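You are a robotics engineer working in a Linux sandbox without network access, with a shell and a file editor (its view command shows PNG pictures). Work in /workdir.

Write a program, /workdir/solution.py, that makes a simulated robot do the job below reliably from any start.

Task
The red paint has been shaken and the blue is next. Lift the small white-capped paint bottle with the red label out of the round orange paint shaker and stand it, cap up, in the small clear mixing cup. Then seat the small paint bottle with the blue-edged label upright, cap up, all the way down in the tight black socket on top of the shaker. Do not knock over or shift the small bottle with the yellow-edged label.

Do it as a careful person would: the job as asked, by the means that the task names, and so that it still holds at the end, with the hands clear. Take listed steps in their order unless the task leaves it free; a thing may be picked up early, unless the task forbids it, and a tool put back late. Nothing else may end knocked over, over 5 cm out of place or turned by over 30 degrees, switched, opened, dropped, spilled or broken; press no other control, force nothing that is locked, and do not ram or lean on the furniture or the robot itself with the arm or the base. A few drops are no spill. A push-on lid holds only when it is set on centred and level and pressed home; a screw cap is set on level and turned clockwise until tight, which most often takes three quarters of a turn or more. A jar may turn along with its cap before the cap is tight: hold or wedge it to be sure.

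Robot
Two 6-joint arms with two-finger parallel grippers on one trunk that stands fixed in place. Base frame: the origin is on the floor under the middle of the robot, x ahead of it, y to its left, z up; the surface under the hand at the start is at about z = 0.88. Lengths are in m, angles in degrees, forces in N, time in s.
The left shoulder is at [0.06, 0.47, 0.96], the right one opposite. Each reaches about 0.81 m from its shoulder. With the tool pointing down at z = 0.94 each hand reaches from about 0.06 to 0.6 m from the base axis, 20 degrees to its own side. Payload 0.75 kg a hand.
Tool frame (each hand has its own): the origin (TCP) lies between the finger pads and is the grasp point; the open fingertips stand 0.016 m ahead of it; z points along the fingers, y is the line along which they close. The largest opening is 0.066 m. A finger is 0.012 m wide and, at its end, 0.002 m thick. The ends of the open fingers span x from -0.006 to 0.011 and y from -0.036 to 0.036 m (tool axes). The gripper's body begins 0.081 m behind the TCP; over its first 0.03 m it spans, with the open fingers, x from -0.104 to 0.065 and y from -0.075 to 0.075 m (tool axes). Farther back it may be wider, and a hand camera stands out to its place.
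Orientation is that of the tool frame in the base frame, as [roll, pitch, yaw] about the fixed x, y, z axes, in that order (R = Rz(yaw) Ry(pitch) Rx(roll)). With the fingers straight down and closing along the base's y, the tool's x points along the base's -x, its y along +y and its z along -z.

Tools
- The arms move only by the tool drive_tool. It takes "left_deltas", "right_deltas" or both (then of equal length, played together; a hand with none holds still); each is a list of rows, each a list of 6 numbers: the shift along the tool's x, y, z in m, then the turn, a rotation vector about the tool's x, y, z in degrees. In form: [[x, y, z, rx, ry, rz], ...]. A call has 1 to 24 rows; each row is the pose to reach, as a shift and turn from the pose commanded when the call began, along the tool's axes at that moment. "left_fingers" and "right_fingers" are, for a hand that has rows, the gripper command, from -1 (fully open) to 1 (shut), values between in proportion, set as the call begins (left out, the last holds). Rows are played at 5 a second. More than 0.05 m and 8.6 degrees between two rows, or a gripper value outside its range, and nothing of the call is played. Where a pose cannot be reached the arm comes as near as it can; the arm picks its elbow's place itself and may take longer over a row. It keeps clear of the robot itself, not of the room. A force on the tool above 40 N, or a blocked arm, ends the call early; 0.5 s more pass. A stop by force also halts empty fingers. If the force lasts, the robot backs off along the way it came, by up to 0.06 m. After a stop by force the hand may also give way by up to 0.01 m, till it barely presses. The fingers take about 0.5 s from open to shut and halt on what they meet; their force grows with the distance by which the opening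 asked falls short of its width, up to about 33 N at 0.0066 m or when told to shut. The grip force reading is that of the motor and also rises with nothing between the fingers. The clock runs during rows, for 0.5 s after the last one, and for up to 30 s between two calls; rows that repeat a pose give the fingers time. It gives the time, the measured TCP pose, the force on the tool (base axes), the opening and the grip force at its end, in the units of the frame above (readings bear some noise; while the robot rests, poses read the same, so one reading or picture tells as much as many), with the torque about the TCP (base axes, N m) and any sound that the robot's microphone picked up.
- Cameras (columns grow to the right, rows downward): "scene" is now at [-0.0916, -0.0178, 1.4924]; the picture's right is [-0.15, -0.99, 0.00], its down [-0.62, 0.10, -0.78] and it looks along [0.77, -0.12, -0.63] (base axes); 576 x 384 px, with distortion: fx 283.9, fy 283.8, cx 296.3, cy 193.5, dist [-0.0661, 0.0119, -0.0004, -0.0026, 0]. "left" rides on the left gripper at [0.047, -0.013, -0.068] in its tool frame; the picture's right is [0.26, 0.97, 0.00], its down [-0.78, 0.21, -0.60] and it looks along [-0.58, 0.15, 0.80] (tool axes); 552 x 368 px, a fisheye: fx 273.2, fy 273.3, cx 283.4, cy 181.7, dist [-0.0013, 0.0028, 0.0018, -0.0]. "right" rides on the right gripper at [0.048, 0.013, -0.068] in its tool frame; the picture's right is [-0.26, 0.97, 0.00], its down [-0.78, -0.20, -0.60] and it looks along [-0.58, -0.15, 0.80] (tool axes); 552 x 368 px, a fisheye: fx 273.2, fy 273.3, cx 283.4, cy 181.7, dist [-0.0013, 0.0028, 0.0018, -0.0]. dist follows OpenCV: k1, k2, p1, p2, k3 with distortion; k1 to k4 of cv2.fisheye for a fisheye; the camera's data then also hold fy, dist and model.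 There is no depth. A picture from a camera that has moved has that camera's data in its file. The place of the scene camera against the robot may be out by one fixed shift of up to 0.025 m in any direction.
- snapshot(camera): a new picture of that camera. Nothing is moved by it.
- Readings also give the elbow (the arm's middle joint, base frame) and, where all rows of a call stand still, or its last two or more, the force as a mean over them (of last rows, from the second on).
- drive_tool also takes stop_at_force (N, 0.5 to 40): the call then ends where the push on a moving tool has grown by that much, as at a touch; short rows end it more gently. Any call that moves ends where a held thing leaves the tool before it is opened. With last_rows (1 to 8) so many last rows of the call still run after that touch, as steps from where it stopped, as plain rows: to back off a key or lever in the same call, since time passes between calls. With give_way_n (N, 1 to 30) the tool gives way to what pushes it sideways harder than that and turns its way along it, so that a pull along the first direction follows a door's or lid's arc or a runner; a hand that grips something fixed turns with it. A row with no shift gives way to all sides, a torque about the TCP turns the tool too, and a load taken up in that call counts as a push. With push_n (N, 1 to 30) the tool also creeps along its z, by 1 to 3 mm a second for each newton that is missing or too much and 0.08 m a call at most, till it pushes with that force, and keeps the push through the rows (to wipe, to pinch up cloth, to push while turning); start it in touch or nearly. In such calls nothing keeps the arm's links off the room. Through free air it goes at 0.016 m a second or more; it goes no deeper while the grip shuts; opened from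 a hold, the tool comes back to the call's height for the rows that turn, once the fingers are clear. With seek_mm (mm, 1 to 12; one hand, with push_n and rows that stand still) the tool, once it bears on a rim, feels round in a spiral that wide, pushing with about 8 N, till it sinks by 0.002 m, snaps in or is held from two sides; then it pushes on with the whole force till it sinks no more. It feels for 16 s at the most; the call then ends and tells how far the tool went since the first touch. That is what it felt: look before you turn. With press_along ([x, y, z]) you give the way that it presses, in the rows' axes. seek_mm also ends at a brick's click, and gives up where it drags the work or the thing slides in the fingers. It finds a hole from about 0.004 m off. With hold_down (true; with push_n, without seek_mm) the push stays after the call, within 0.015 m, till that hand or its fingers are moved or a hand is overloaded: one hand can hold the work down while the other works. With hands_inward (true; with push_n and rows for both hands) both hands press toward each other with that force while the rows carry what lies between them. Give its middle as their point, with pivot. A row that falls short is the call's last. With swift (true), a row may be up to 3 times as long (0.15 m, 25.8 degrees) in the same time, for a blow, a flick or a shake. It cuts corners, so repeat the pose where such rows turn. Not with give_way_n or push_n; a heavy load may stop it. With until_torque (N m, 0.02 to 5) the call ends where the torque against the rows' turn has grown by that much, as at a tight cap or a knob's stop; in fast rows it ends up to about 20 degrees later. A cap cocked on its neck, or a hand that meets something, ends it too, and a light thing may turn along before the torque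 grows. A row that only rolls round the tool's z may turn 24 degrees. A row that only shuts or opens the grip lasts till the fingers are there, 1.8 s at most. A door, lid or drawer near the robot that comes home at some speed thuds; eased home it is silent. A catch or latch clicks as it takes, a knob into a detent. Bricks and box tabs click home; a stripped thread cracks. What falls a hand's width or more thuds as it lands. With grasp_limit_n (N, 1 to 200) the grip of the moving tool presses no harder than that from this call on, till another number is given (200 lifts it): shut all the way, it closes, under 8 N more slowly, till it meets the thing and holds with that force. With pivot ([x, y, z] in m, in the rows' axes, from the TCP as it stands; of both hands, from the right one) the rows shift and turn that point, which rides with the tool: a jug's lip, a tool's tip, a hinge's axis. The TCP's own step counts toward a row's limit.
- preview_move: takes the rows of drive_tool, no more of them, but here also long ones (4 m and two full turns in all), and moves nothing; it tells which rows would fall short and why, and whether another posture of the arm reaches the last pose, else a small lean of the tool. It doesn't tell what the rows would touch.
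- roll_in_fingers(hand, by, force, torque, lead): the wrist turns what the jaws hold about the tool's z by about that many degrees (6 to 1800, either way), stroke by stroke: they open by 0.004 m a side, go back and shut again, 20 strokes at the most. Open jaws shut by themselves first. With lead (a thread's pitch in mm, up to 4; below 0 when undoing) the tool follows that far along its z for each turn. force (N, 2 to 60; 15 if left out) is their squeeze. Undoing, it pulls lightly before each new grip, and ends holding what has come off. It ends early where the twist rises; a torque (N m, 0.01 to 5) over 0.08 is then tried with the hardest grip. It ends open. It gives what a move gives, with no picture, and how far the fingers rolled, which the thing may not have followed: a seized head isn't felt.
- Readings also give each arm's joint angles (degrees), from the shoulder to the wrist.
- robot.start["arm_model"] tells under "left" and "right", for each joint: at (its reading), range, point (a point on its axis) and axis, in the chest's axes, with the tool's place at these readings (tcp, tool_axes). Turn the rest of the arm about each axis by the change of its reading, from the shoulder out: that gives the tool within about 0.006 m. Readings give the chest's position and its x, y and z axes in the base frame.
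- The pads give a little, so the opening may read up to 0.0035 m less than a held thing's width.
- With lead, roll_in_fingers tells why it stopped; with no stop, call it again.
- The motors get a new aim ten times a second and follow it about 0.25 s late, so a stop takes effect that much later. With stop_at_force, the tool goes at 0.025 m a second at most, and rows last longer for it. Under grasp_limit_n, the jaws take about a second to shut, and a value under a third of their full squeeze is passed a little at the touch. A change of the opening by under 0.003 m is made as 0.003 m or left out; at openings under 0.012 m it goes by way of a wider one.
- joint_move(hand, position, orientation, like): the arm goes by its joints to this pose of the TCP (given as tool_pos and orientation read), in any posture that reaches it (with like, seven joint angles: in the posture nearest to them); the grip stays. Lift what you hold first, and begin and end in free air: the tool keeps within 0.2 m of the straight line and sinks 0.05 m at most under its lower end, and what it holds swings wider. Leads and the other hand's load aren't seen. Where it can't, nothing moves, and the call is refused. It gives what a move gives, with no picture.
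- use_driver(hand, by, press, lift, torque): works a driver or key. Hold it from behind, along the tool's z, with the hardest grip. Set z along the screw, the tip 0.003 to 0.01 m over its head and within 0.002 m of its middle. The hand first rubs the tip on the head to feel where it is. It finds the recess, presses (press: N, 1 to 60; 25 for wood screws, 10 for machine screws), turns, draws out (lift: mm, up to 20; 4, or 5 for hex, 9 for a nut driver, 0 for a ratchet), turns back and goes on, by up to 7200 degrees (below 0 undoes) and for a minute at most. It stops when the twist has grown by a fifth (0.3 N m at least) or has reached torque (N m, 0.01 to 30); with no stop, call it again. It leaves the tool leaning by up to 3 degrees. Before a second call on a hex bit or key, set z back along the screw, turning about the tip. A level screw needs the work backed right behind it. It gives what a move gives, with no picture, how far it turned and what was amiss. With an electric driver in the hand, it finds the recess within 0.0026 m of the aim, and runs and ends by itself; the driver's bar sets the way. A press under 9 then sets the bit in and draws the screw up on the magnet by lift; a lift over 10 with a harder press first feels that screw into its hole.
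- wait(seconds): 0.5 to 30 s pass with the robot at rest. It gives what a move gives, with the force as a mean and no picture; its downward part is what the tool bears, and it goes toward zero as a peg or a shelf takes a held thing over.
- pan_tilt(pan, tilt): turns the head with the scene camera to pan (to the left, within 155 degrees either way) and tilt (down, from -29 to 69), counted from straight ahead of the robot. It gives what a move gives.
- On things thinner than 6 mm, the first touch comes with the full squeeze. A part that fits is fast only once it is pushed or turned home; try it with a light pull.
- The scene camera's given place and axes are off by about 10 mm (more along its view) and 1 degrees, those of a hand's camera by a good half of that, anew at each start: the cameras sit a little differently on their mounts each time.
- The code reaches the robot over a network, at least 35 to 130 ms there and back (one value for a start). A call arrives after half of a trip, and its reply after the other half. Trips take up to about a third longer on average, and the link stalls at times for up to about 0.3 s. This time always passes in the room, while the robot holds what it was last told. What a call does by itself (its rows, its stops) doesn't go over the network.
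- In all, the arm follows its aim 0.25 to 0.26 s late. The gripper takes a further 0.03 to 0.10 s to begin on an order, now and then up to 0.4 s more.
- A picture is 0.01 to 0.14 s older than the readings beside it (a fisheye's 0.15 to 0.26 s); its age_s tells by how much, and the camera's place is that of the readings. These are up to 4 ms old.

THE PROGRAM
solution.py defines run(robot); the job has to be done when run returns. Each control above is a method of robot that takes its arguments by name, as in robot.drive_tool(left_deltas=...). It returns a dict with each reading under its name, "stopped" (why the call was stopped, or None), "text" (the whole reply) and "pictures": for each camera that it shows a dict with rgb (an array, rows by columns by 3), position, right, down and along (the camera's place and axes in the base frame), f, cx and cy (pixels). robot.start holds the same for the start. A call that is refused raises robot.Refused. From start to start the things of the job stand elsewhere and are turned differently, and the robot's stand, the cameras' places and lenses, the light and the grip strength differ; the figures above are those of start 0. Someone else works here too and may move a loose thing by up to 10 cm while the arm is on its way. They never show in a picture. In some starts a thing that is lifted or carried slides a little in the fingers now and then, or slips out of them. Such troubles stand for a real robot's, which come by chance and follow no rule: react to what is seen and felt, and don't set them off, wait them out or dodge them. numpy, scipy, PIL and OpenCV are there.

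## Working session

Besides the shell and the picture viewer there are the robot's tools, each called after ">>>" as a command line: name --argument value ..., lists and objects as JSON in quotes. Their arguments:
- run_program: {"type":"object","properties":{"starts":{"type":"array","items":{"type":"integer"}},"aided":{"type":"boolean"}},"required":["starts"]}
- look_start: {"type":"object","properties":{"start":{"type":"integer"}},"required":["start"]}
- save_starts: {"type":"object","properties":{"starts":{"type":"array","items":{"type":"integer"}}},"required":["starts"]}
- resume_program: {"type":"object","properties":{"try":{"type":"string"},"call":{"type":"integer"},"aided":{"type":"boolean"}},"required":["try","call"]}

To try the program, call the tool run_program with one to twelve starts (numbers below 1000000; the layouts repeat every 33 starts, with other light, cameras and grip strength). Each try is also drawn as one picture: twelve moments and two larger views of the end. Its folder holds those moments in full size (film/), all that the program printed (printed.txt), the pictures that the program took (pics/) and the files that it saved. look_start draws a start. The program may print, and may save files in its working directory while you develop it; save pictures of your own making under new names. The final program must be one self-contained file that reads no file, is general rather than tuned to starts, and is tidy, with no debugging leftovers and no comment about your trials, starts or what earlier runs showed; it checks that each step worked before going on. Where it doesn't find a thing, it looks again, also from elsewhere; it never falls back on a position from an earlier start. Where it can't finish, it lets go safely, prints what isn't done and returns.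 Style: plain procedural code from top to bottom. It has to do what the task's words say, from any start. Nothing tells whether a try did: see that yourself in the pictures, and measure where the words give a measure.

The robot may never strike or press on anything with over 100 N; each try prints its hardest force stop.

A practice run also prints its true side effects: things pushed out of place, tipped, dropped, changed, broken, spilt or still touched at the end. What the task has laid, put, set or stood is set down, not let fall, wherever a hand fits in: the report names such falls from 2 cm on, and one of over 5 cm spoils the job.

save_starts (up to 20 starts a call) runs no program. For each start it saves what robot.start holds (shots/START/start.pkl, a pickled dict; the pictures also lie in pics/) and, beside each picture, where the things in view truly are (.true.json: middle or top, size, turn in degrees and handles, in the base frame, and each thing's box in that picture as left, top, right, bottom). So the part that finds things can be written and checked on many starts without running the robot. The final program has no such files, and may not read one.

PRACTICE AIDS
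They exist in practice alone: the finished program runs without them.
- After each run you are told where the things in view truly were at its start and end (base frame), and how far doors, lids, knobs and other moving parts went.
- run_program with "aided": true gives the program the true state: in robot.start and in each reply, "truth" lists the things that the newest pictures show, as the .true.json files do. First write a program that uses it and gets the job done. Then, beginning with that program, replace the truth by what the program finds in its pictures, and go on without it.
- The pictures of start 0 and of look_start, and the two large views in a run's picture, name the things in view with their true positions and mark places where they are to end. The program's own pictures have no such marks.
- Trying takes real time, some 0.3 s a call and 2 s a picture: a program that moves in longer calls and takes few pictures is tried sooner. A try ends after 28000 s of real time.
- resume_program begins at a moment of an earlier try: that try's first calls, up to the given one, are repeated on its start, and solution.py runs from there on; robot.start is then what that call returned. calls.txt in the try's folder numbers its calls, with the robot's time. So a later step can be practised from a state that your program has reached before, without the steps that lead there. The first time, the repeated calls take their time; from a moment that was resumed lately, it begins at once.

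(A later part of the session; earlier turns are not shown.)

>>> run_program --starts '[330,331,332,333,334,336,337,338,339,340,341,343]'

```text
start 330: the program ran to its end; ended at 172 s after 125 calls; force stops 0; side effects: none; picture: runs/024_start330/film.png
truly, at the start (base frame, m): paint bottle middle [0.48, -0.15, 0.988], turned 90.0 degrees; funnel cup top [0.346, -0.013, 0.884], turned -171.0 degrees; paint bottle middle [0.365, -0.15, 0.917], turned -90.0 degrees; vortex cup top [0.48, -0.15, 0.951], turned -90.0 degrees; paint bottle middle [0.365, -0.21, 0.917], turned -90.0 degrees; paint bottle cap middle [0.365, -0.21, 0.946], turned -90.0 degrees; paint bottle cap middle [0.365, -0.15, 0.946], turned -90.0 degrees; paint bottle cap middle [0.48, -0.15, 1.017], turned 90.0 degrees; soap mould pattern middle [0.39, -0.3, 0.891], turned -90.0 degrees; paint shaker cup middle [0.48, -0.15, 0.952], slid to -0.0 (shut 0.0, open 0.004); red paint can nozzle middle [0.45, 0.005, 1.07], slid to -0.0 (shut 0.0, open 0.003); paint shaker middle [0.48, -0.15, 0.911], turned -90.0 degrees; mixing cup middle [0.346, -0.013, 0.905], turned -171.0 degrees; vacuum former power switch middle [0.431, -0.43, 0.93], turned to -9.0 degrees (shut -9.0, open 9.0); red paint can middle [0.45, 0.005, 0.97], turned -90.0 degrees; desk sign blank middle [0.54, 0.4, 0.954], turned -90.0 degrees
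truly, at the end (base frame, m): paint bottle middle [0.348, -0.01, 0.921], turned 111.0 degrees; funnel cup top [0.346, -0.013, 0.884], turned -171.0 degrees; paint bottle middle [0.48, -0.15, 0.988], turned -119.0 degrees; vortex cup top [0.48, -0.15, 0.951], turned -90.0 degrees; paint bottle middle [0.365, -0.21, 0.917], turned -90.0 degrees; spray booth power switch middle [0.412, 0.205, 1.242], turned to -9.0 degrees (shut -9.0, open 9.0); vacuum former power switch middle [0.431, -0.43, 0.93], turned to -9.0 degrees (shut -9.0, open 9.0); paint bottle cap middle [0.365, -0.21, 0.946], turned -90.0 degrees; soap mould pattern middle [0.39, -0.3, 0.891], turned -90.0 degrees; vacuum former frame middle [0.525, -0.52, 0.999], slid to -0.0 (shut 0.0, open 0.195); vacuum former middle [0.57, -0.52, 1.085], turned -90.0 degrees; paint bottle cap middle [0.48, -0.15, 1.017], turned -119.0 degrees; desk sign blank middle [0.54, 0.4, 0.954], turned -90.0 degrees; vacuum former clamp ring middle [0.552, -0.548, 1.006], turned to -0.0 degrees (shut 0.0, open 92.0); styrene sheet middle [0.57, -0.52, 1.29], turned -90.0 degrees; styrene sheet middle [0.57, -0.52, 1.291], turned -87.0 degrees
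truly, parts that move: paint shaker cup slides from 0 (shut) to 4 (open) mm: -0 at the start, -0 to 0.9 on the way, -0 at the end; red paint can nozzle slides from 0 (shut) to 3 (open) mm: -0 at the start, -0 to -0 on the way, -0 at the end; vacuum former power switch turns from -9 (shut) to 9 (open) degrees: -9 at the start, -9 to -9 on the way, -9 at the end; spray booth turntable turns from 0 (shut) to 360 (open) degrees: 0 at the start, 0 to 0 on the way, 0 at the end; vacuum former frame slides from 0 (shut) to 195 (open) mm: -0 at the start, -0 to -0 on the way, -0 at the end; vacuum former vacuum switch turns from -9 (shut) to 9 (open) degrees: -9 at the start, -9 to -9 on the way, -9 at the end; vacuum former clamp ring turns from 0 (shut) to 92 (open) degrees: -0 at the start, -0 to -0 on the way, -0 at the end; spray booth power switch turns from -9 (shut) to 9 (open) degrees: -9 at the start, -9 to -9 on the way, -9 at the end

start 331: the program ran to its end; ended at 285 s after 187 calls; force stops 0; side effects: none; picture: runs/024_start331/film.png
truly, at the start (base frame, m): paint bottle middle [0.53, -0.1, 0.988], turned 90.0 degrees; funnel cup top [0.393, 0.156, 0.884], turned -86.0 degrees; paint bottle middle [0.415, -0.1, 0.917], turned -90.0 degrees; vortex cup top [0.53, -0.1, 0.951], turned -90.0 degrees; paint bottle middle [0.415, -0.16, 0.917], turned -90.0 degrees; red paint can nozzle middle [0.5, 0.055, 1.07], slid to -0.0 (shut 0.0, open 0.003); primer can nozzle middle [0.5, 0.14, 1.07], slid to -0.0 (shut 0.0, open 0.003); mixing cup middle [0.393, 0.156, 0.905], turned -86.0 degrees; spray booth power switch middle [0.462, 0.255, 1.242], turned to -9.0 degrees (shut -9.0, open 9.0); red paint can middle [0.5, 0.055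, 0.97], turned -90.0 degrees; primer can middle [0.5, 0.14, 0.97], turned -90.0 degrees; paint bottle cap middle [0.415, -0.1, 0.946], turned -90.0 degrees; paint bottle cap middle [0.53, -0.1, 1.017], turned 90.0 degrees; paint bottle cap middle [0.415, -0.16, 0.946], turned -90.0 degrees; filament dryer start button middle [0.24, -0.932, 0.914], slid to -0.0 (shut 0.0, open 0.003); vacuum former vacuum switch middle [0.481, -0.56, 0.93], turned to -9.0 degrees (shut -9.0, open 9.0)
truly, at the end (base frame, m): paint bottle middle [0.394, 0.153, 0.921], turned 102.0 degrees; funnel cup top [0.393, 0.156, 0.884], turned -86.0 degrees; paint bottle middle [0.53, -0.1, 0.988], turned -128.0 degrees; vortex cup top [0.53, -0.1, 0.951], turned -90.0 degrees; paint bottle middle [0.415, -0.16, 0.917], turned -90.0 degrees; spray booth power switch middle [0.462, 0.255, 1.242], turned to -9.0 degrees (shut -9.0, open 9.0); vacuum former power switch middle [0.481, -0.38, 0.93], turned to -9.0 degrees (shut -9.0, open 9.0); paint bottle cap middle [0.394, 0.153, 0.95], turned 102.0 degrees; vacuum former vacuum switch middle [0.481, -0.56, 0.93], turned to -9.0 degrees (shut -9.0, open 9.0); soap mould pattern middle [0.44, -0.25, 0.891], turned -90.0 degrees; paint bottle cap middle [0.415, -0.16, 0.946], turned -90.0 degrees; mixing cup middle [0.393, 0.156, 0.905], turned -86.0 degrees; vacuum former frame middle [0.575, -0.47, 0.999], slid to -0.0 (shut 0.0, open 0.195); primer can nozzle middle [0.5, 0.14, 1.07], slid to -0.0 (shut 0.0, open 0.003); vacuum former clamp ring middle [0.602, -0.498, 1.006], turned to -0.0 degrees (shut 0.0, open 92.0); vacuum former middle [0.62, -0.47, 1.085], turned -90.0 degrees
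truly, parts that move: red paint can nozzle slides from 0 (shut) to 3 (open) mm: -0 at the start, -0 to -0 on the way, -0 at the end; primer can nozzle slides from 0 (shut) to 3 (open) mm: -0 at the start, -0 to -0 on the way, -0 at the end; spray booth power switch turns from -9 (shut) to 9 (open) degrees: -9 at the start, -9 to -9 on the way, -9 at the end; filament dryer start button slides from 0 (shut) to 3 (open) mm: -0 at the start, -0 to -0 on the way, -0 at the end; vacuum former vacuum switch turns from -9 (shut) to 9 (open) degrees: -9 at the start, -9 to -9 on the way, -9 at the end; vacuum former power switch turns from -9 (shut) to 9 (open) degrees: -9 at the start, -9 to -9 on the way, -9 at the end; paint shaker cup slides from 0 (shut) to 4 (open) mm: -0 at the start, -0 to 0.1 on the way, -0 at the end; vacuum former frame slides from 0 (shut) to 195 (open) mm: -0 at the start, -0 to -0 on the way, -0 at the end

start 332: the program ran to its end; ended at 288 s after 186 calls; force stops 0; side effects: none; picture: runs/024_start332/film.png
truly, at the start (base frame, m): paint bottle middle [0.53, -0.1, 0.988], turned 90.0 degrees; funnel cup top [0.415, 0.154, 0.884], turned -32.0 degrees; paint bottle middle [0.415, -0.1, 0.917], turned -90.0 degrees; vortex cup top [0.53, -0.1, 0.951], turned -90.0 degrees; paint bottle middle [0.415, -0.16, 0.917], turned -90.0 degrees; red paint can nozzle middle [0.5, 0.055, 1.07], slid to -0.0 (shut 0.0, open 0.003); primer can nozzle middle [0.5, 0.14, 1.07], slid to -0.0 (shut 0.0, open 0.003); red paint can middle [0.5, 0.055, 0.97], turned -90.0 degrees; paint bottle cap middle [0.415, -0.1, 0.946], turned -90.0 degrees; mixing cup middle [0.415, 0.154, 0.905], turned -32.0 degrees; spray booth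 power switch middle [0.462, 0.255, 1.242], turned to -9.0 degrees (shut -9.0, open 9.0); primer can middle [0.5, 0.14, 0.97], turned -90.0 degrees; paint bottle cap middle [0.53, -0.1, 1.017], turned 90.0 degrees; paint bottle cap middle [0.415, -0.16, 0.946], turned -90.0 degrees; filament dryer start button middle [0.24, -0.932, 0.914], slid to -0.0 (shut 0.0, open 0.003); vacuum former vacuum switch middle [0.481, -0.56, 0.93], turned to -9.0 degrees (shut -9.0, open 9.0)
truly, at the end (base frame, m): paint bottle middle [0.417, 0.153, 0.921], turned 114.0 degrees; funnel cup top [0.415, 0.154, 0.884], turned -32.0 degrees; paint bottle middle [0.53, -0.1, 0.988], turned -128.0 degrees; vortex cup top [0.53, -0.1, 0.951], turned -90.0 degrees; paint bottle middle [0.415, -0.16, 0.917], turned -90.0 degrees; spray booth power switch middle [0.462, 0.255, 1.242], turned to -9.0 degrees (shut -9.0, open 9.0); vacuum former power switch middle [0.481, -0.38, 0.93], turned to -9.0 degrees (shut -9.0, open 9.0); vacuum former vacuum switch middle [0.481, -0.56, 0.93], turned to -9.0 degrees (shut -9.0, open 9.0); paint bottle cap middle [0.417, 0.153, 0.95], turned 114.0 degrees; paint bottle cap middle [0.415, -0.16, 0.946], turned -90.0 degrees; soap mould pattern middle [0.44, -0.25, 0.891], turned -90.0 degrees; primer can nozzle middle [0.5, 0.14, 1.07], slid to -0.0 (shut 0.0, open 0.003); vacuum former frame middle [0.575, -0.47, 0.999], slid to -0.0 (shut 0.0, open 0.195); mixing cup middle [0.415, 0.154, 0.905], turned -32.0 degrees; vacuum former clamp ring middle [0.602, -0.498, 1.006], turned to -0.0 degrees (shut 0.0, open 92.0); desk sign blank middle [0.59, 0.45, 0.954], turned -90.0 degrees
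truly, parts that move: red paint can nozzle slides from 0 (shut) to 3 (open) mm: -0 at the start, -0 to -0 on the way, -0 at the end; primer can nozzle slides from 0 (shut) to 3 (open) mm: -0 at the start, -0 to -0 on the way, -0 at the end; spray booth power switch turns from -9 (shut) to 9 (open) degrees: -9 at the start, -9 to -9 on the way, -9 at the end; filament dryer start button slides from 0 (shut) to 3 (open) mm: -0 at the start, -0 to -0 on the way, -0 at the end; vacuum former vacuum switch turns from -9 (shut) to 9 (open) degrees: -9 at the start, -9 to -9 on the way, -9 at the end; paint shaker cup slides from 0 (shut) to 4 (open) mm: -0 at the start, -0 to 0.3 on the way, -0 at the end; vacuum former power switch turns from -9 (shut) to 9 (open) degrees: -9 at the start, -9 to -9 on the way, -9 at the end; vacuum former frame slides from 0 (shut) to 195 (open) mm: -0 at the start, -0 to -0 on the way, -0 at the end

start 333: the program ran to its end; ended at 187 s after 124 calls; force stops 0; side effects: none; picture: runs/024_start333/film.png
truly, at the start (base frame, m): paint bottle middle [0.53, -0.05, 0.988], turned 90.0 degrees; funnel cup top [0.418, 0.109, 0.884], turned 53.0 degrees; paint bottle middle [0.415, -0.05, 0.917], turned -90.0 degrees; vortex cup top [0.53, -0.05, 0.951], turned -90.0 degrees; paint bottle middle [0.415, -0.11, 0.917], turned -90.0 degrees; red paint can nozzle middle [0.5, 0.105, 1.07], slid to -0.0 (shut 0.0, open 0.003); paint bottle cap middle [0.415, -0.11, 0.946], turned -90.0 degrees; primer can nozzle middle [0.5, 0.19, 1.07], slid to -0.0 (shut 0.0, open 0.003); paint bottle cap middle [0.415, -0.05, 0.946], turned -90.0 degrees; mixing cup middle [0.418, 0.109, 0.905], turned 53.0 degrees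; red paint can middle [0.5, 0.105, 0.97], turned -90.0 degrees; paint bottle cap middle [0.53, -0.05, 1.017], turned 90.0 degrees; primer can middle [0.5, 0.19, 0.97], turned -90.0 degrees; spray booth power switch middle [0.463, 0.305, 1.242], turned to -9.0 degrees (shut -9.0, open 9.0); soap mould pattern middle [0.44, -0.2, 0.891], turned -90.0 degrees; paint shaker cup middle [0.53, -0.05, 0.952], slid to -0.0 (shut 0.0, open 0.004)
truly, at the end (base frame, m): paint bottle middle [0.419, 0.108, 0.921], turned 126.0 degrees; funnel cup top [0.418, 0.109, 0.884], turned 53.0 degrees; paint bottle middle [0.53, -0.05, 0.988], turned -61.0 degrees; vortex cup top [0.53, -0.05, 0.951], turned -90.0 degrees; paint bottle middle [0.415, -0.11, 0.917], turned -90.0 degrees; spray booth power switch middle [0.463, 0.305, 1.242], turned to -9.0 degrees (shut -9.0, open 9.0); vacuum former power switch middle [0.481, -0.33, 0.93], turned to -9.0 degrees (shut -9.0, open 9.0); vacuum former vacuum switch middle [0.481, -0.51, 0.93], turned to -9.0 degrees (shut -9.0, open 9.0); primer can nozzle middle [0.5, 0.19, 1.07], slid to -0.0 (shut 0.0, open 0.003); vacuum former frame middle [0.575, -0.42, 0.999], slid to -0.0 (shut 0.0, open 0.195); soap mould pattern middle [0.44, -0.2, 0.891], turned -90.0 degrees; primer can middle [0.5, 0.19, 0.97], turned -90.0 degrees; paint bottle cap middle [0.419, 0.108, 0.95], turned 126.0 degrees; paint bottle cap middle [0.415, -0.11, 0.946], turned -90.0 degrees; vacuum former clamp ring middle [0.602, -0.448, 1.006], turned to -0.0 degrees (shut 0.0, open 92.0); vacuum former middle [0.62, -0.42, 1.085], turned -90.0 degrees
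truly, parts that move: red paint can nozzle slides from 0 (shut) to 3 (open) mm: -0 at the start, -0 to -0 on the way, -0 at the end; primer can nozzle slides from 0 (shut) to 3 (open) mm: -0 at the start, -0 to -0 on the way, -0 at the end; spray booth power switch turns from -9 (shut) to 9 (open) degrees: -9 at the start, -9 to -9 on the way, -9 at the end; paint shaker cup slides from 0 (shut) to 4 (open) mm: -0 at the start, -0 to 2 on the way, -0 at the end; vacuum former power switch turns from -9 (shut) to 9 (open) degrees: -9 at the start, -9 to -9 on the way, -9 at the end; vacuum former vacuum switch turns from -9 (shut) to 9 (open) degrees: -9 at the start, -9 to -9 on the way, -9 at the end; vacuum former frame slides from 0 (shut) to 195 (open) mm: -0 at the start, -0 to -0 on the way, -0 at the end; vacuum former clamp ring turns from 0 (shut) to 92 (open) degrees: -0 at the start, -0 to -0 on the way, -0 at the end

start 334: the program ran to its end; ended at 174 s after 128 calls; force stops 0; side effects: none; picture: runs/024_start334/film.png
truly, at the start (base frame, m): paint bottle middle [0.53, -0.1, 0.988], turned 90.0 degrees; funnel cup top [0.401, 0.081, 0.884], turned -139.0 degrees; paint bottle middle [0.415, -0.1, 0.917], turned -90.0 degrees; vortex cup top [0.53, -0.1, 0.951], turned -90.0 degrees; paint bottle middle [0.415, -0.16, 0.917], turned -90.0 degrees; paint bottle cap middle [0.415, -0.16, 0.946], turned -90.0 degrees; paint bottle cap middle [0.415, -0.1, 0.946], turned -90.0 degrees; spray booth power switch middle [0.462, 0.255, 1.242], turned to -9.0 degrees (shut -9.0, open 9.0); paint bottle cap middle [0.53, -0.1, 1.017], turned 90.0 degrees; soap mould pattern middle [0.44, -0.25, 0.891], turned -90.0 degrees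; paint shaker cup middle [0.53, -0.1, 0.952], slid to -0.0 (shut 0.0, open 0.004); red paint can nozzle middle [0.5, 0.055, 1.07], slid to -0.0 (shut 0.0, open 0.003); paint shaker middle [0.53, -0.1, 0.911], turned -90.0 degrees; vacuum former power switch middle [0.481, -0.38, 0.93], turned to -9.0 degrees (shut -9.0, open 9.0); desk sign blank middle [0.59, 0.45, 0.954], turned -90.0 degrees; red paint can middle [0.5, 0.055, 0.97], turned -90.0 degrees
truly, at the end (base frame, m): paint bottle middle [0.402, 0.081, 0.921], turned 111.0 degrees; funnel cup top [0.401, 0.081, 0.884], turned -139.0 degrees; paint bottle middle [0.53, -0.1, 0.988], turned -125.0 degrees; vortex cup top [0.53, -0.1, 0.951], turned -90.0 degrees; paint bottle middle [0.415, -0.16, 0.917], turned -90.0 degrees; spray booth power switch middle [0.462, 0.255, 1.242], turned to -9.0 degrees (shut -9.0, open 9.0); vacuum former power switch middle [0.481, -0.38, 0.93], turned to -9.0 degrees (shut -9.0, open 9.0); vacuum former vacuum switch middle [0.481, -0.56, 0.93], turned to -9.0 degrees (shut -9.0, open 9.0); soap mould pattern middle [0.44, -0.25, 0.891], turned -90.0 degrees; paint bottle cap middle [0.415, -0.16, 0.946], turned -90.0 degrees; vacuum former frame middle [0.575, -0.47, 0.999], slid to -0.0 (shut 0.0, open 0.195); primer can nozzle middle [0.5, 0.14, 1.07], slid to -0.0 (shut 0.0, open 0.003); vacuum former clamp ring middle [0.602, -0.498, 1.006], turned to -0.0 degrees (shut 0.0, open 92.0); vacuum former middle [0.62, -0.47, 1.085], turned -90.0 degrees; paint bottle cap middle [0.402, 0.081, 0.95], turned 111.0 degrees; desk sign blank middle [0.59, 0.45, 0.954], turned -90.0 degrees
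truly, parts that move: spray booth power switch turns from -9 (shut) to 9 (open) degrees: -9 at the start, -9 to -9 on the way, -9 at the end; paint shaker cup slides from 0 (shut) to 4 (open) mm: -0 at the start, -0 to 1.8 on the way, -0 at the end; red paint can nozzle slides from 0 (shut) to 3 (open) mm: -0 at the start, -0 to -0 on the way, -0 at the end; vacuum former power switch turns from -9 (shut) to 9 (open) degrees: -9 at the start, -9 to -9 on the way, -9 at the end; spray booth turntable turns from 0 (shut) to 360 (open) degrees: 0 at the start, 0 to 0 on the way, 0 at the end; primer can nozzle slides from 0 (shut) to 3 (open) mm: -0 at the start, -0 to -0 on the way, -0 at the end; vacuum former vacuum switch turns from -9 (shut) to 9 (open) degrees: -9 at the start, -9 to -9 on the way, -9 at the end; vacuum former frame slides from 0 (shut) to 195 (open) mm: -0 at the start, -0 to -0 on the way, -0 at the end

start 336: the program ran to its end; ended at 188 s after 131 calls; force stops 0; side effects: none; picture: runs/024_start336/film.png
truly, at the start (base frame, m): paint bottle middle [0.53, -0.1, 0.988], turned 90.0 degrees; funnel cup top [0.408, -0.016, 0.884], turned -125.0 degrees; paint bottle middle [0.415, -0.1, 0.917], turned -90.0 degrees; vortex cup top [0.53, -0.1, 0.951], turned -90.0 degrees; paint bottle middle [0.415, -0.16, 0.917], turned -90.0 degrees; paint bottle cap middle [0.415, -0.16, 0.946], turned -90.0 degrees; paint bottle cap middle [0.415, -0.1, 0.946], turned -90.0 degrees; paint bottle cap middle [0.53, -0.1, 1.017], turned 90.0 degrees; spray booth power switch middle [0.463, 0.255, 1.242], turned to -9.0 degrees (shut -9.0, open 9.0); soap mould pattern middle [0.44, -0.25, 0.891], turned -90.0 degrees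; paint shaker cup middle [0.53, -0.1, 0.952], slid to -0.0 (shut 0.0, open 0.004); mixing cup middle [0.408, -0.016, 0.905], turned -125.0 degrees; red paint can nozzle middle [0.5, 0.055, 1.07], slid to -0.0 (shut 0.0, open 0.003); vacuum former power switch middle [0.481, -0.38, 0.93], turned to -9.0 degrees (shut -9.0, open 9.0); paint shaker middle [0.53, -0.1, 0.911], turned -90.0 degrees; red paint can middle [0.5, 0.055, 0.97], turned -90.0 degrees
truly, at the end (base frame, m): paint bottle middle [0.409, -0.015, 0.921], turned 105.0 degrees; funnel cup top [0.408, -0.016, 0.884], turned -125.0 degrees; paint bottle middle [0.53, -0.1, 0.988], turned -128.0 degrees; vortex cup top [0.53, -0.1, 0.951], turned -90.0 degrees; paint bottle middle [0.415, -0.16, 0.917], turned -90.0 degrees; spray booth power switch middle [0.463, 0.255, 1.242], turned to -9.0 degrees (shut -9.0, open 9.0); vacuum former power switch middle [0.481, -0.38, 0.93], turned to -9.0 degrees (shut -9.0, open 9.0); paint bottle cap middle [0.415, -0.16, 0.946], turned -90.0 degrees; soap mould pattern middle [0.44, -0.25, 0.891], turned -90.0 degrees; vacuum former vacuum switch middle [0.481, -0.56, 0.93], turned to -9.0 degrees (shut -9.0, open 9.0); vacuum former frame middle [0.575, -0.47, 0.999], slid to -0.0 (shut 0.0, open 0.195); primer can nozzle middle [0.5, 0.14, 1.07], slid to -0.0 (shut 0.0, open 0.003); vacuum former clamp ring middle [0.602, -0.498, 1.006], turned to -0.0 degrees (shut 0.0, open 92.0); vacuum former middle [0.62, -0.47, 1.085], turned -90.0 degrees; styrene sheet middle [0.62, -0.47, 1.29], turned -90.0 degrees; styrene sheet middle [0.62, -0.47, 1.291], turned -87.0 degrees
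truly, parts that move: spray booth power switch turns from -9 (shut) to 9 (open) degrees: -9 at the start, -9 to -9 on the way, -9 at the end; paint shaker cup slides from 0 (shut) to 4 (open) mm: -0 at the start, -0 to 0.3 on the way, -0 at the end; red paint can nozzle slides from 0 (shut) to 3 (open) mm: -0 at the start, -0 to -0 on the way, -0 at the end; vacuum former power switch turns from -9 (shut) to 9 (open) degrees: -9 at the start, -9 to -9 on the way, -9 at the end; spray booth turntable turns from 0 (shut) to 360 (open) degrees: 0 at the start, 0 to 0 on the way, 0 at the end; vacuum former vacuum switch turns from -9 (shut) to 9 (open) degrees: -9 at the start, -9 to -9 on the way, -9 at the end; vacuum former frame slides from 0 (shut) to 195 (open) mm: -0 at the start, -0 to -0 on the way, -0 at the end; primer can nozzle slides from 0 (shut) to 3 (open) mm: -0 at the start, -0 to -0 on the way, -0 at the end

start 337: the program ran to its end; ended at 178 s after 129 calls; force stops 0; side effects: none; picture: runs/024_start337/film.png
truly, at the start (base frame, m): paint bottle middle [0.58, -0.15, 0.988], turned 90.0 degrees; funnel cup top [0.462, -0.071, 0.884], turned 145.0 degrees; paint bottle middle [0.465, -0.15, 0.917], turned -90.0 degrees; vortex cup top [0.58, -0.15, 0.951], turned -90.0 degrees; paint bottle middle [0.465, -0.21, 0.917], turned -90.0 degrees; paint bottle cap middle [0.465, -0.21, 0.946], turned -90.0 degrees; paint bottle cap middle [0.465, -0.15, 0.946], turned -90.0 degrees; primer can nozzle middle [0.55, 0.09, 1.07], slid to -0.0 (shut 0.0, open 0.003); red paint can nozzle middle [0.55, 0.005, 1.07], slid to -0.0 (shut 0.0, open 0.003); spray booth power switch middle [0.513, 0.205, 1.242], turned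 to -9.0 degrees (shut -9.0, open 9.0); soap mould pattern middle [0.49, -0.3, 0.891], turned -90.0 degrees; paint bottle cap middle [0.58, -0.15, 1.017], turned 90.0 degrees; primer can middle [0.55, 0.09, 0.97], turned -90.0 degrees; mixing cup middle [0.462, -0.071, 0.905], turned 145.0 degrees; red paint can middle [0.55, 0.005, 0.97], turned -90.0 degrees; vacuum former power switch middle [0.531, -0.43, 0.93], turned to -9.0 degrees (shut -9.0, open 9.0)
truly, at the end (base frame, m): paint bottle middle [0.463, -0.07, 0.921], turned 113.0 degrees; funnel cup top [0.462, -0.071, 0.884], turned 145.0 degrees; paint bottle middle [0.58, -0.15, 0.988], turned -51.0 degrees; vortex cup top [0.58, -0.15, 0.951], turned -90.0 degrees; paint bottle middle [0.465, -0.21, 0.917], turned -90.0 degrees; paint bottle cap middle [0.465, -0.21, 0.946], turned -90.0 degrees; spray booth power switch middle [0.513, 0.205, 1.242], turned to -9.0 degrees (shut -9.0, open 9.0); vacuum former power switch middle [0.531, -0.43, 0.93], turned to -9.0 degrees (shut -9.0, open 9.0); soap mould pattern middle [0.49, -0.3, 0.891], turned -90.0 degrees; vacuum former vacuum switch middle [0.531, -0.61, 0.93], turned to -9.0 degrees (shut -9.0, open 9.0)
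truly, parts that move: primer can nozzle slides from 0 (shut) to 3 (open) mm: -0 at the start, -0 to -0 on the way, -0 at the end; red paint can nozzle slides from 0 (shut) to 3 (open) mm: -0 at the start, -0 to -0 on the way, -0 at the end; spray booth power switch turns from -9 (shut) to 9 (open) degrees: -9 at the start, -9 to -9 on the way, -9 at the end; vacuum former power switch turns from -9 (shut) to 9 (open) degrees: -9 at the start, -9 to -9 on the way, -9 at the end; paint shaker cup slides from 0 (shut) to 4 (open) mm: -0 at the start, -0 to 1.2 on the way, -0 at the end; vacuum former vacuum switch turns from -9 (shut) to 9 (open) degrees: -9 at the start, -9 to -9 on the way, -9 at the end; paint shaker drive slides from -3 (shut) to 3 (open) mm: -0 at the start, -0 to -0 on the way, -0 at the end

start 338: the program ran to its end; ended at 180 s after 129 calls; force stops 0; side effects: none; picture: runs/024_start338/film.png
truly, at the start (base frame, m): paint bottle middle [0.48, -0.1, 0.988], turned 90.0 degrees; funnel cup top [0.355, 0.035, 0.884], turned 50.0 degrees; paint bottle middle [0.365, -0.1, 0.917], turned -90.0 degrees; vortex cup top [0.48, -0.1, 0.951], turned -90.0 degrees; paint bottle middle [0.365, -0.16, 0.917], turned -90.0 degrees; red paint can nozzle middle [0.45, 0.055, 1.07], slid to -0.0 (shut 0.0, open 0.003); primer can nozzle middle [0.45, 0.14, 1.07], slid to -0.0 (shut 0.0, open 0.003); paint bottle cap middle [0.365, -0.16, 0.946], turned -90.0 degrees; paint bottle cap middle [0.365, -0.1, 0.946], turned -90.0 degrees; red paint can middle [0.45, 0.055, 0.97], turned -90.0 degrees; spray booth power switch middle [0.413, 0.255, 1.242], turned to -9.0 degrees (shut -9.0, open 9.0); mixing cup middle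 [0.355, 0.035, 0.905], turned 50.0 degrees; primer can middle [0.45, 0.14, 0.97], turned -90.0 degrees; paint bottle cap middle [0.48, -0.1, 1.017], turned 90.0 degrees; soap mould pattern middle [0.39, -0.25, 0.891], turned -90.0 degrees; paint shaker cup middle [0.48, -0.1, 0.952], slid to -0.0 (shut 0.0, open 0.004)
truly, at the end (base frame, m): paint bottle middle [0.358, 0.038, 0.921], turned 109.0 degrees; funnel cup top [0.355, 0.035, 0.884], turned 50.0 degrees; paint bottle middle [0.48, -0.1, 0.988], turned -120.0 degrees; vortex cup top [0.48, -0.1, 0.951], turned -90.0 degrees; paint bottle middle [0.365, -0.16, 0.917], turned -90.0 degrees; spray booth power switch middle [0.413, 0.255, 1.242], turned to -9.0 degrees (shut -9.0, open 9.0); vacuum former power switch middle [0.431, -0.38, 0.93], turned to -9.0 degrees (shut -9.0, open 9.0); vacuum former vacuum switch middle [0.431, -0.56, 0.93], turned to -9.0 degrees (shut -9.0, open 9.0); vacuum former frame middle [0.525, -0.47, 0.999], slid to -0.0 (shut 0.0, open 0.195); soap mould pattern middle [0.39, -0.25, 0.891], turned -90.0 degrees; paint bottle cap middle [0.365, -0.16, 0.946], turned -90.0 degrees; primer can nozzle middle [0.45, 0.14, 1.07], slid to -0.0 (shut 0.0, open 0.003); vacuum former clamp ring middle [0.552, -0.498, 1.006], turned to -0.0 degrees (shut 0.0, open 92.0); vacuum former middle [0.57, -0.47, 1.085], turned -90.0 degrees; desk sign blank middle [0.54, 0.45, 0.954], turned -90.0 degrees; styrene sheet middle [0.57, -0.47, 1.29], turned -90.0 degrees
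truly, parts that move: red paint can nozzle slides from 0 (shut) to 3 (open) mm: -0 at the start, -0 to -0 on the way, -0 at the end; primer can nozzle slides from 0 (shut) to 3 (open) mm: -0 at the start, -0 to -0 on the way, -0 at the end; spray booth power switch turns from -9 (shut) to 9 (open) degrees: -9 at the start, -9 to -9 on the way, -9 at the end; paint shaker cup slides from 0 (shut) to 4 (open) mm: -0 at the start, -0 to 0.2 on the way, -0 at the end; vacuum former power switch turns from -9 (shut) to 9 (open) degrees: -9 at the start, -9 to -9 on the way, -9 at the end; vacuum former vacuum switch turns from -9 (shut) to 9 (open) degrees: -9 at the start, -9 to -9 on the way, -9 at the end; vacuum former frame slides from 0 (shut) to 195 (open) mm: -0 at the start, -0 to -0 on the way, -0 at the end; vacuum former clamp ring turns from 0 (shut) to 92 (open) degrees: -0 at the start, -0 to -0 on the way, -0 at the end

start 339: the program ran to its end; ended at 177 s after 128 calls; force stops 0; side effects: none; picture: runs/024_start339/film.png
truly, at the start (base frame, m): paint bottle middle [0.53, -0.1, 0.988], turned 90.0 degrees; funnel cup top [0.393, 0.097, 0.884], turned 110.0 degrees; paint bottle middle [0.415, -0.1, 0.917], turned -90.0 degrees; vortex cup top [0.53, -0.1, 0.951], turned -90.0 degrees; paint bottle middle [0.415, -0.16, 0.917], turned -90.0 degrees; paint bottle cap middle [0.415, -0.16, 0.946], turned -90.0 degrees; red paint can nozzle middle [0.5, 0.055, 1.07], slid to -0.0 (shut 0.0, open 0.003); primer can nozzle middle [0.5, 0.14, 1.07], slid to -0.0 (shut 0.0, open 0.003); paint bottle cap middle [0.415, -0.1, 0.946], turned -90.0 degrees; mixing cup middle [0.393, 0.097, 0.905], turned 110.0 degrees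; spray booth power switch middle [0.463, 0.255, 1.242], turned to -9.0 degrees (shut -9.0, open 9.0); paint bottle cap middle [0.53, -0.1, 1.017], turned 90.0 degrees; red paint can middle [0.5, 0.055, 0.97], turned -90.0 degrees; primer can middle [0.5, 0.14, 0.97], turned -90.0 degrees; soap mould pattern middle [0.44, -0.25, 0.891], turned -90.0 degrees; paint shaker cup middle [0.53, -0.1, 0.952], slid to -0.0 (shut 0.0, open 0.004)
truly, at the end (base frame, m): paint bottle middle [0.395, 0.097, 0.921], turned 121.0 degrees; funnel cup top [0.393, 0.097, 0.884], turned 110.0 degrees; paint bottle middle [0.53, -0.1, 0.988], turned -128.0 degrees; vortex cup top [0.53, -0.1, 0.951], turned -90.0 degrees; paint bottle middle [0.415, -0.16, 0.917], turned -90.0 degrees; spray booth power switch middle [0.463, 0.255, 1.242], turned to -9.0 degrees (shut -9.0, open 9.0); vacuum former power switch middle [0.481, -0.38, 0.93], turned to -9.0 degrees (shut -9.0, open 9.0); vacuum former vacuum switch middle [0.481, -0.56, 0.93], turned to -9.0 degrees (shut -9.0, open 9.0); paint bottle cap middle [0.415, -0.16, 0.946], turned -90.0 degrees; soap mould pattern middle [0.44, -0.25, 0.891], turned -90.0 degrees; vacuum former frame middle [0.575, -0.47, 0.999], slid to -0.0 (shut 0.0, open 0.195); primer can nozzle middle [0.5, 0.14, 1.07], slid to -0.0 (shut 0.0, open 0.003); paint bottle cap middle [0.395, 0.097, 0.95], turned 121.0 degrees; vacuum former clamp ring middle [0.602, -0.498, 1.006], turned to -0.0 degrees (shut 0.0, open 92.0); vacuum former middle [0.62, -0.47, 1.085], turned -90.0 degrees; styrene sheet middle [0.62, -0.47, 1.29], turned -90.0 degrees
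truly, parts that move: red paint can nozzle slides from 0 (shut) to 3 (open) mm: -0 at the start, -0 to -0 on the way, -0 at the end; primer can nozzle slides from 0 (shut) to 3 (open) mm: -0 at the start, -0 to -0 on the way, -0 at the end; spray booth power switch turns from -9 (shut) to 9 (open) degrees: -9 at the start, -9 to -9 on the way, -9 at the end; paint shaker cup slides from 0 (shut) to 4 (open) mm: -0 at the start, -0 to -0 on the way, -0 at the end; vacuum former power switch turns from -9 (shut) to 9 (open) degrees: -9 at the start, -9 to -9 on the way, -9 at the end; vacuum former vacuum switch turns from -9 (shut) to 9 (open) degrees: -9 at the start, -9 to -9 on the way, -9 at the end; vacuum former frame slides from 0 (shut) to 195 (open) mm: -0 at the start, -0 to -0 on the way, -0 at the end; vacuum former clamp ring turns from 0 (shut) to 92 (open) degrees: -0 at the start, -0 to -0 on the way, -0 at the end

start 340: the program ran to its end; ended at 178 s after 124 calls; force stops 0; side effects: none; picture: runs/024_start340/film.png
truly, at the start (base frame, m): paint bottle middle [0.53, -0.1, 0.988], turned 90.0 degrees; funnel cup top [0.401, 0.08, 0.884], turned 76.0 degrees; paint bottle middle [0.415, -0.1, 0.917], turned -90.0 degrees; vortex cup top [0.53, -0.1, 0.951], turned -90.0 degrees; paint bottle middle [0.415, -0.16, 0.917], turned -90.0 degrees; paint bottle cap middle [0.415, -0.16, 0.946], turned -90.0 degrees; red paint can nozzle middle [0.5, 0.055, 1.07], slid to -0.0 (shut 0.0, open 0.003); paint bottle cap middle [0.415, -0.1, 0.946], turned -90.0 degrees; primer can nozzle middle [0.5, 0.14, 1.07], slid to -0.0 (shut 0.0, open 0.003); mixing cup middle [0.401, 0.08, 0.905], turned 76.0 degrees; paint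 bottle cap middle [0.53, -0.1, 1.017], turned 90.0 degrees; red paint can middle [0.5, 0.055, 0.97], turned -90.0 degrees; spray booth power switch middle [0.463, 0.255, 1.242], turned to -9.0 degrees (shut -9.0, open 9.0); primer can middle [0.5, 0.14, 0.97], turned -90.0 degrees; soap mould pattern middle [0.44, -0.25, 0.891], turned -90.0 degrees; paint shaker cup middle [0.53, -0.1, 0.952], slid to -0.0 (shut 0.0, open 0.004)
truly, at the end (base frame, m): paint bottle middle [0.404, 0.08, 0.921], turned 109.0 degrees; funnel cup top [0.401, 0.08, 0.884], turned 76.0 degrees; paint bottle middle [0.53, -0.1, 0.988], turned -128.0 degrees; vortex cup top [0.53, -0.1, 0.951], turned -90.0 degrees; paint bottle middle [0.415, -0.16, 0.917], turned -90.0 degrees; spray booth power switch middle [0.463, 0.255, 1.242], turned to -9.0 degrees (shut -9.0, open 9.0); vacuum former power switch middle [0.481, -0.38, 0.93], turned to -9.0 degrees (shut -9.0, open 9.0); paint bottle cap middle [0.415, -0.16, 0.946], turned -90.0 degrees; soap mould pattern middle [0.44, -0.25, 0.891], turned -90.0 degrees; vacuum former vacuum switch middle [0.481, -0.56, 0.93], turned to -9.0 degrees (shut -9.0, open 9.0); vacuum former frame middle [0.575, -0.47, 0.999], slid to -0.0 (shut 0.0, open 0.195); primer can nozzle middle [0.5, 0.14, 1.07], slid to -0.0 (shut 0.0, open 0.003); vacuum former clamp ring middle [0.602, -0.498, 1.006], turned to -0.0 degrees (shut 0.0, open 92.0); vacuum former middle [0.62, -0.47, 1.085], turned -90.0 degrees; paint bottle cap middle [0.404, 0.08, 0.95], turned 109.0 degrees; primer can middle [0.5, 0.14, 0.97], turned -90.0 degrees
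truly, parts that move: red paint can nozzle slides from 0 (shut) to 3 (open) mm: -0 at the start, -0 to -0 on the way, -0 at the end; primer can nozzle slides from 0 (shut) to 3 (open) mm: -0 at the start, -0 to -0 on the way, -0 at the end; spray booth power switch turns from -9 (shut) to 9 (open) degrees: -9 at the start, -9 to -9 on the way, -9 at the end; paint shaker cup slides from 0 (shut) to 4 (open) mm: -0 at the start, -0 to 1.5 on the way, -0 at the end; vacuum former power switch turns from -9 (shut) to 9 (open) degrees: -9 at the start, -9 to -9 on the way, -9 at the end; vacuum former vacuum switch turns from -9 (shut) to 9 (open) degrees: -9 at the start, -9 to -9 on the way, -9 at the end; vacuum former frame slides from 0 (shut) to 195 (open) mm: -0 at the start, -0 to -0 on the way, -0 at the end; vacuum former clamp ring turns from 0 (shut) to 92 (open) degrees: -0 at the start, -0 to -0 on the way, -0 at the end

start 341: the program ran to its end; ended at 163 s after 123 calls; force stops 0; side effects: none; picture: runs/024_start341/film.png
truly, at the start (base frame, m): paint bottle middle [0.48, -0.1, 0.988], turned 90.0 degrees; funnel cup top [0.357, 0.055, 0.884], turned -96.0 degrees; paint bottle middle [0.365, -0.1, 0.917], turned -90.0 degrees; vortex cup top [0.48, -0.1, 0.951], turned -90.0 degrees; paint bottle middle [0.365, -0.16, 0.917], turned -90.0 degrees; spray booth power switch middle [0.412, 0.255, 1.242], turned to -9.0 degrees (shut -9.0, open 9.0); vacuum former vacuum switch middle [0.431, -0.56, 0.93], turned to -9.0 degrees (shut -9.0, open 9.0); desk sign blank middle [0.54, 0.45, 0.954], turned -90.0 degrees; filament dryer start button middle [0.19, -0.932, 0.914], slid to -0.0 (shut 0.0, open 0.003);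 spray booth turntable middle [0.54, 0.45, 0.891], turned to 0.0 degrees (shut 0.0, open 360.0); primer can nozzle middle [0.45, 0.14, 1.07], slid to -0.0 (shut 0.0, open 0.003); filament dryer timer dial middle [0.01, -0.925, 0.911], turned to 0.0 degrees (shut 0.0, open 140.0); vacuum former frame middle [0.525, -0.47, 0.999], slid to -0.0 (shut 0.0, open 0.195); vacuum former clamp ring middle [0.552, -0.498, 1.006], turned to -0.0 degrees (shut 0.0, open 92.0); primer can middle [0.45, 0.14, 0.97], turned -90.0 degrees; used booth filter middle [0.691, 0.45, 1.021], turned -90.0 degrees
truly, at the end (base frame, m): paint bottle middle [0.357, 0.057, 0.921], turned 110.0 degrees; funnel cup top [0.357, 0.055, 0.884], turned -96.0 degrees; paint bottle middle [0.48, -0.1, 0.988], turned -120.0 degrees; vortex cup top [0.48, -0.1, 0.951], turned -90.0 degrees; paint bottle middle [0.365, -0.16, 0.917], turned -90.0 degrees; spray booth power switch middle [0.412, 0.255, 1.242], turned to -9.0 degrees (shut -9.0, open 9.0); vacuum former power switch middle [0.43, -0.38, 0.93], turned to -9.0 degrees (shut -9.0, open 9.0); vacuum former vacuum switch middle [0.431, -0.56, 0.93], turned to -9.0 degrees (shut -9.0, open 9.0); soap mould pattern middle [0.39, -0.25, 0.891], turned -90.0 degrees; paint bottle cap middle [0.365, -0.16, 0.946], turned -90.0 degrees; vacuum former frame middle [0.525, -0.47, 0.999], slid to -0.0 (shut 0.0, open 0.195); primer can nozzle middle [0.45, 0.14, 1.07], slid to -0.0 (shut 0.0, open 0.003); vacuum former middle [0.57, -0.47, 1.085], turned -90.0 degrees; vacuum former clamp ring middle [0.552, -0.498, 1.006], turned to -0.0 degrees (shut 0.0, open 92.0); styrene sheet middle [0.57, -0.47, 1.29], turned -90.0 degrees; styrene sheet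 middle [0.57, -0.47, 1.291], turned -87.0 degrees
truly, parts that move: spray booth power switch turns from -9 (shut) to 9 (open) degrees: -9 at the start, -9 to -9 on the way, -9 at the end; vacuum former vacuum switch turns from -9 (shut) to 9 (open) degrees: -9 at the start, -9 to -9 on the way, -9 at the end; filament dryer start button slides from 0 (shut) to 3 (open) mm: -0 at the start, -0 to -0 on the way, -0 at the end; spray booth turntable turns from 0 (shut) to 360 (open) degrees: 0 at the start, 0 to 0 on the way, 0 at the end; primer can nozzle slides from 0 (shut) to 3 (open) mm: -0 at the start, -0 to -0 on the way, -0 at the end; filament dryer timer dial turns from 0 (shut) to 140 (open) degrees: 0 at the start, 0 to 0 on the way, 0 at the end; vacuum former frame slides from 0 (shut) to 195 (open) mm: -0 at the start, -0 to -0 on the way, -0 at the end; vacuum former clamp ring turns from 0 (shut) to 92 (open) degrees: -0 at the start, -0 to -0 on the way, -0 at the end

start 343: the program ran to its end; ended at 181 s after 131 calls; force stops 0; side effects: none; picture: runs/024_start343/film.png
truly, at the start (base frame, m): paint bottle middle [0.48, -0.15, 0.988], turned 90.0 degrees; funnel cup top [0.375, 0.02, 0.884], turned 8.0 degrees; paint bottle middle [0.365, -0.15, 0.917], turned -90.0 degrees; vortex cup top [0.48, -0.15, 0.951], turned -90.0 degrees; paint bottle middle [0.365, -0.21, 0.917], turned -90.0 degrees; paint bottle cap middle [0.365, -0.21, 0.946], turned -90.0 degrees; paint bottle cap middle [0.365, -0.15, 0.946], turned -90.0 degrees; paint bottle cap middle [0.48, -0.15, 1.017], turned 90.0 degrees; soap mould pattern middle [0.39, -0.3, 0.891], turned -90.0 degrees; paint shaker cup middle [0.48,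 -0.15, 0.952], slid to -0.0 (shut 0.0, open 0.004); red paint can nozzle middle [0.45, 0.005, 1.07], slid to -0.0 (shut 0.0, open 0.003); spray booth power switch middle [0.413, 0.205, 1.242], turned to -9.0 degrees (shut -9.0, open 9.0); paint shaker middle [0.48, -0.15, 0.911], turned -90.0 degrees; vacuum former power switch middle [0.431, -0.43, 0.93], turned to -9.0 degrees (shut -9.0, open 9.0); desk sign blank middle [0.54, 0.4, 0.954], turned -90.0 degrees; red paint can middle [0.45, 0.005, 0.97], turned -90.0 degrees
truly, at the end (base frame, m): paint bottle middle [0.378, 0.023, 0.921], turned 89.0 degrees; funnel cup top [0.375, 0.02, 0.884], turned 8.0 degrees; paint bottle middle [0.48, -0.15, 0.988], turned -119.0 degrees; vortex cup top [0.48, -0.15, 0.951], turned -90.0 degrees; paint bottle middle [0.365, -0.21, 0.917], turned -90.0 degrees; spray booth power switch middle [0.413, 0.205, 1.242], turned to -9.0 degrees (shut -9.0, open 9.0); vacuum former power switch middle [0.431, -0.43, 0.93], turned to -9.0 degrees (shut -9.0, open 9.0); paint bottle cap middle [0.365, -0.21, 0.946], turned -90.0 degrees; soap mould pattern middle [0.39, -0.3, 0.891], turned -90.0 degrees; vacuum former frame middle [0.525, -0.52, 0.999], slid to -0.0 (shut 0.0, open 0.195); vacuum former vacuum switch middle [0.431, -0.61, 0.93], turned to -9.0 degrees (shut -9.0, open 9.0); desk sign blank middle [0.54, 0.4, 0.954], turned -90.0 degrees; vacuum former middle [0.57, -0.52, 1.085], turned -90.0 degrees; paint bottle cap middle [0.48, -0.15, 1.017], turned -119.0 degrees; vacuum former clamp ring middle [0.552, -0.548, 1.006], turned to -0.0 degrees (shut 0.0, open 92.0); styrene sheet middle [0.57, -0.52, 1.29], turned -90.0 degrees
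truly, parts that move: paint shaker cup slides from 0 (shut) to 4 (open) mm: -0 at the start, -0 to 0.9 on the way, -0 at the end; red paint can nozzle slides from 0 (shut) to 3 (open) mm: -0 at the start, -0 to -0 on the way, -0 at the end; spray booth power switch turns from -9 (shut) to 9 (open) degrees: -9 at the start, -9 to -9 on the way, -9 at the end; vacuum former power switch turns from -9 (shut) to 9 (open) degrees: -9 at the start, -9 to -9 on the way, -9 at the end; spray booth turntable turns from 0 (shut) to 360 (open) degrees: 0 at the start, 0 to 0 on the way, 0 at the end; vacuum former frame slides from 0 (shut) to 195 (open) mm: -0 at the start, -0 to -0 on the way, -0 at the end; vacuum former vacuum switch turns from -9 (shut) to 9 (open) degrees: -9 at the start, -9 to -9 on the way, -9 at the end; vacuum former clamp ring turns from 0 (shut) to 92 (open) degrees: -0 at the start, -0 to -0 on the way, -0 at the end
```

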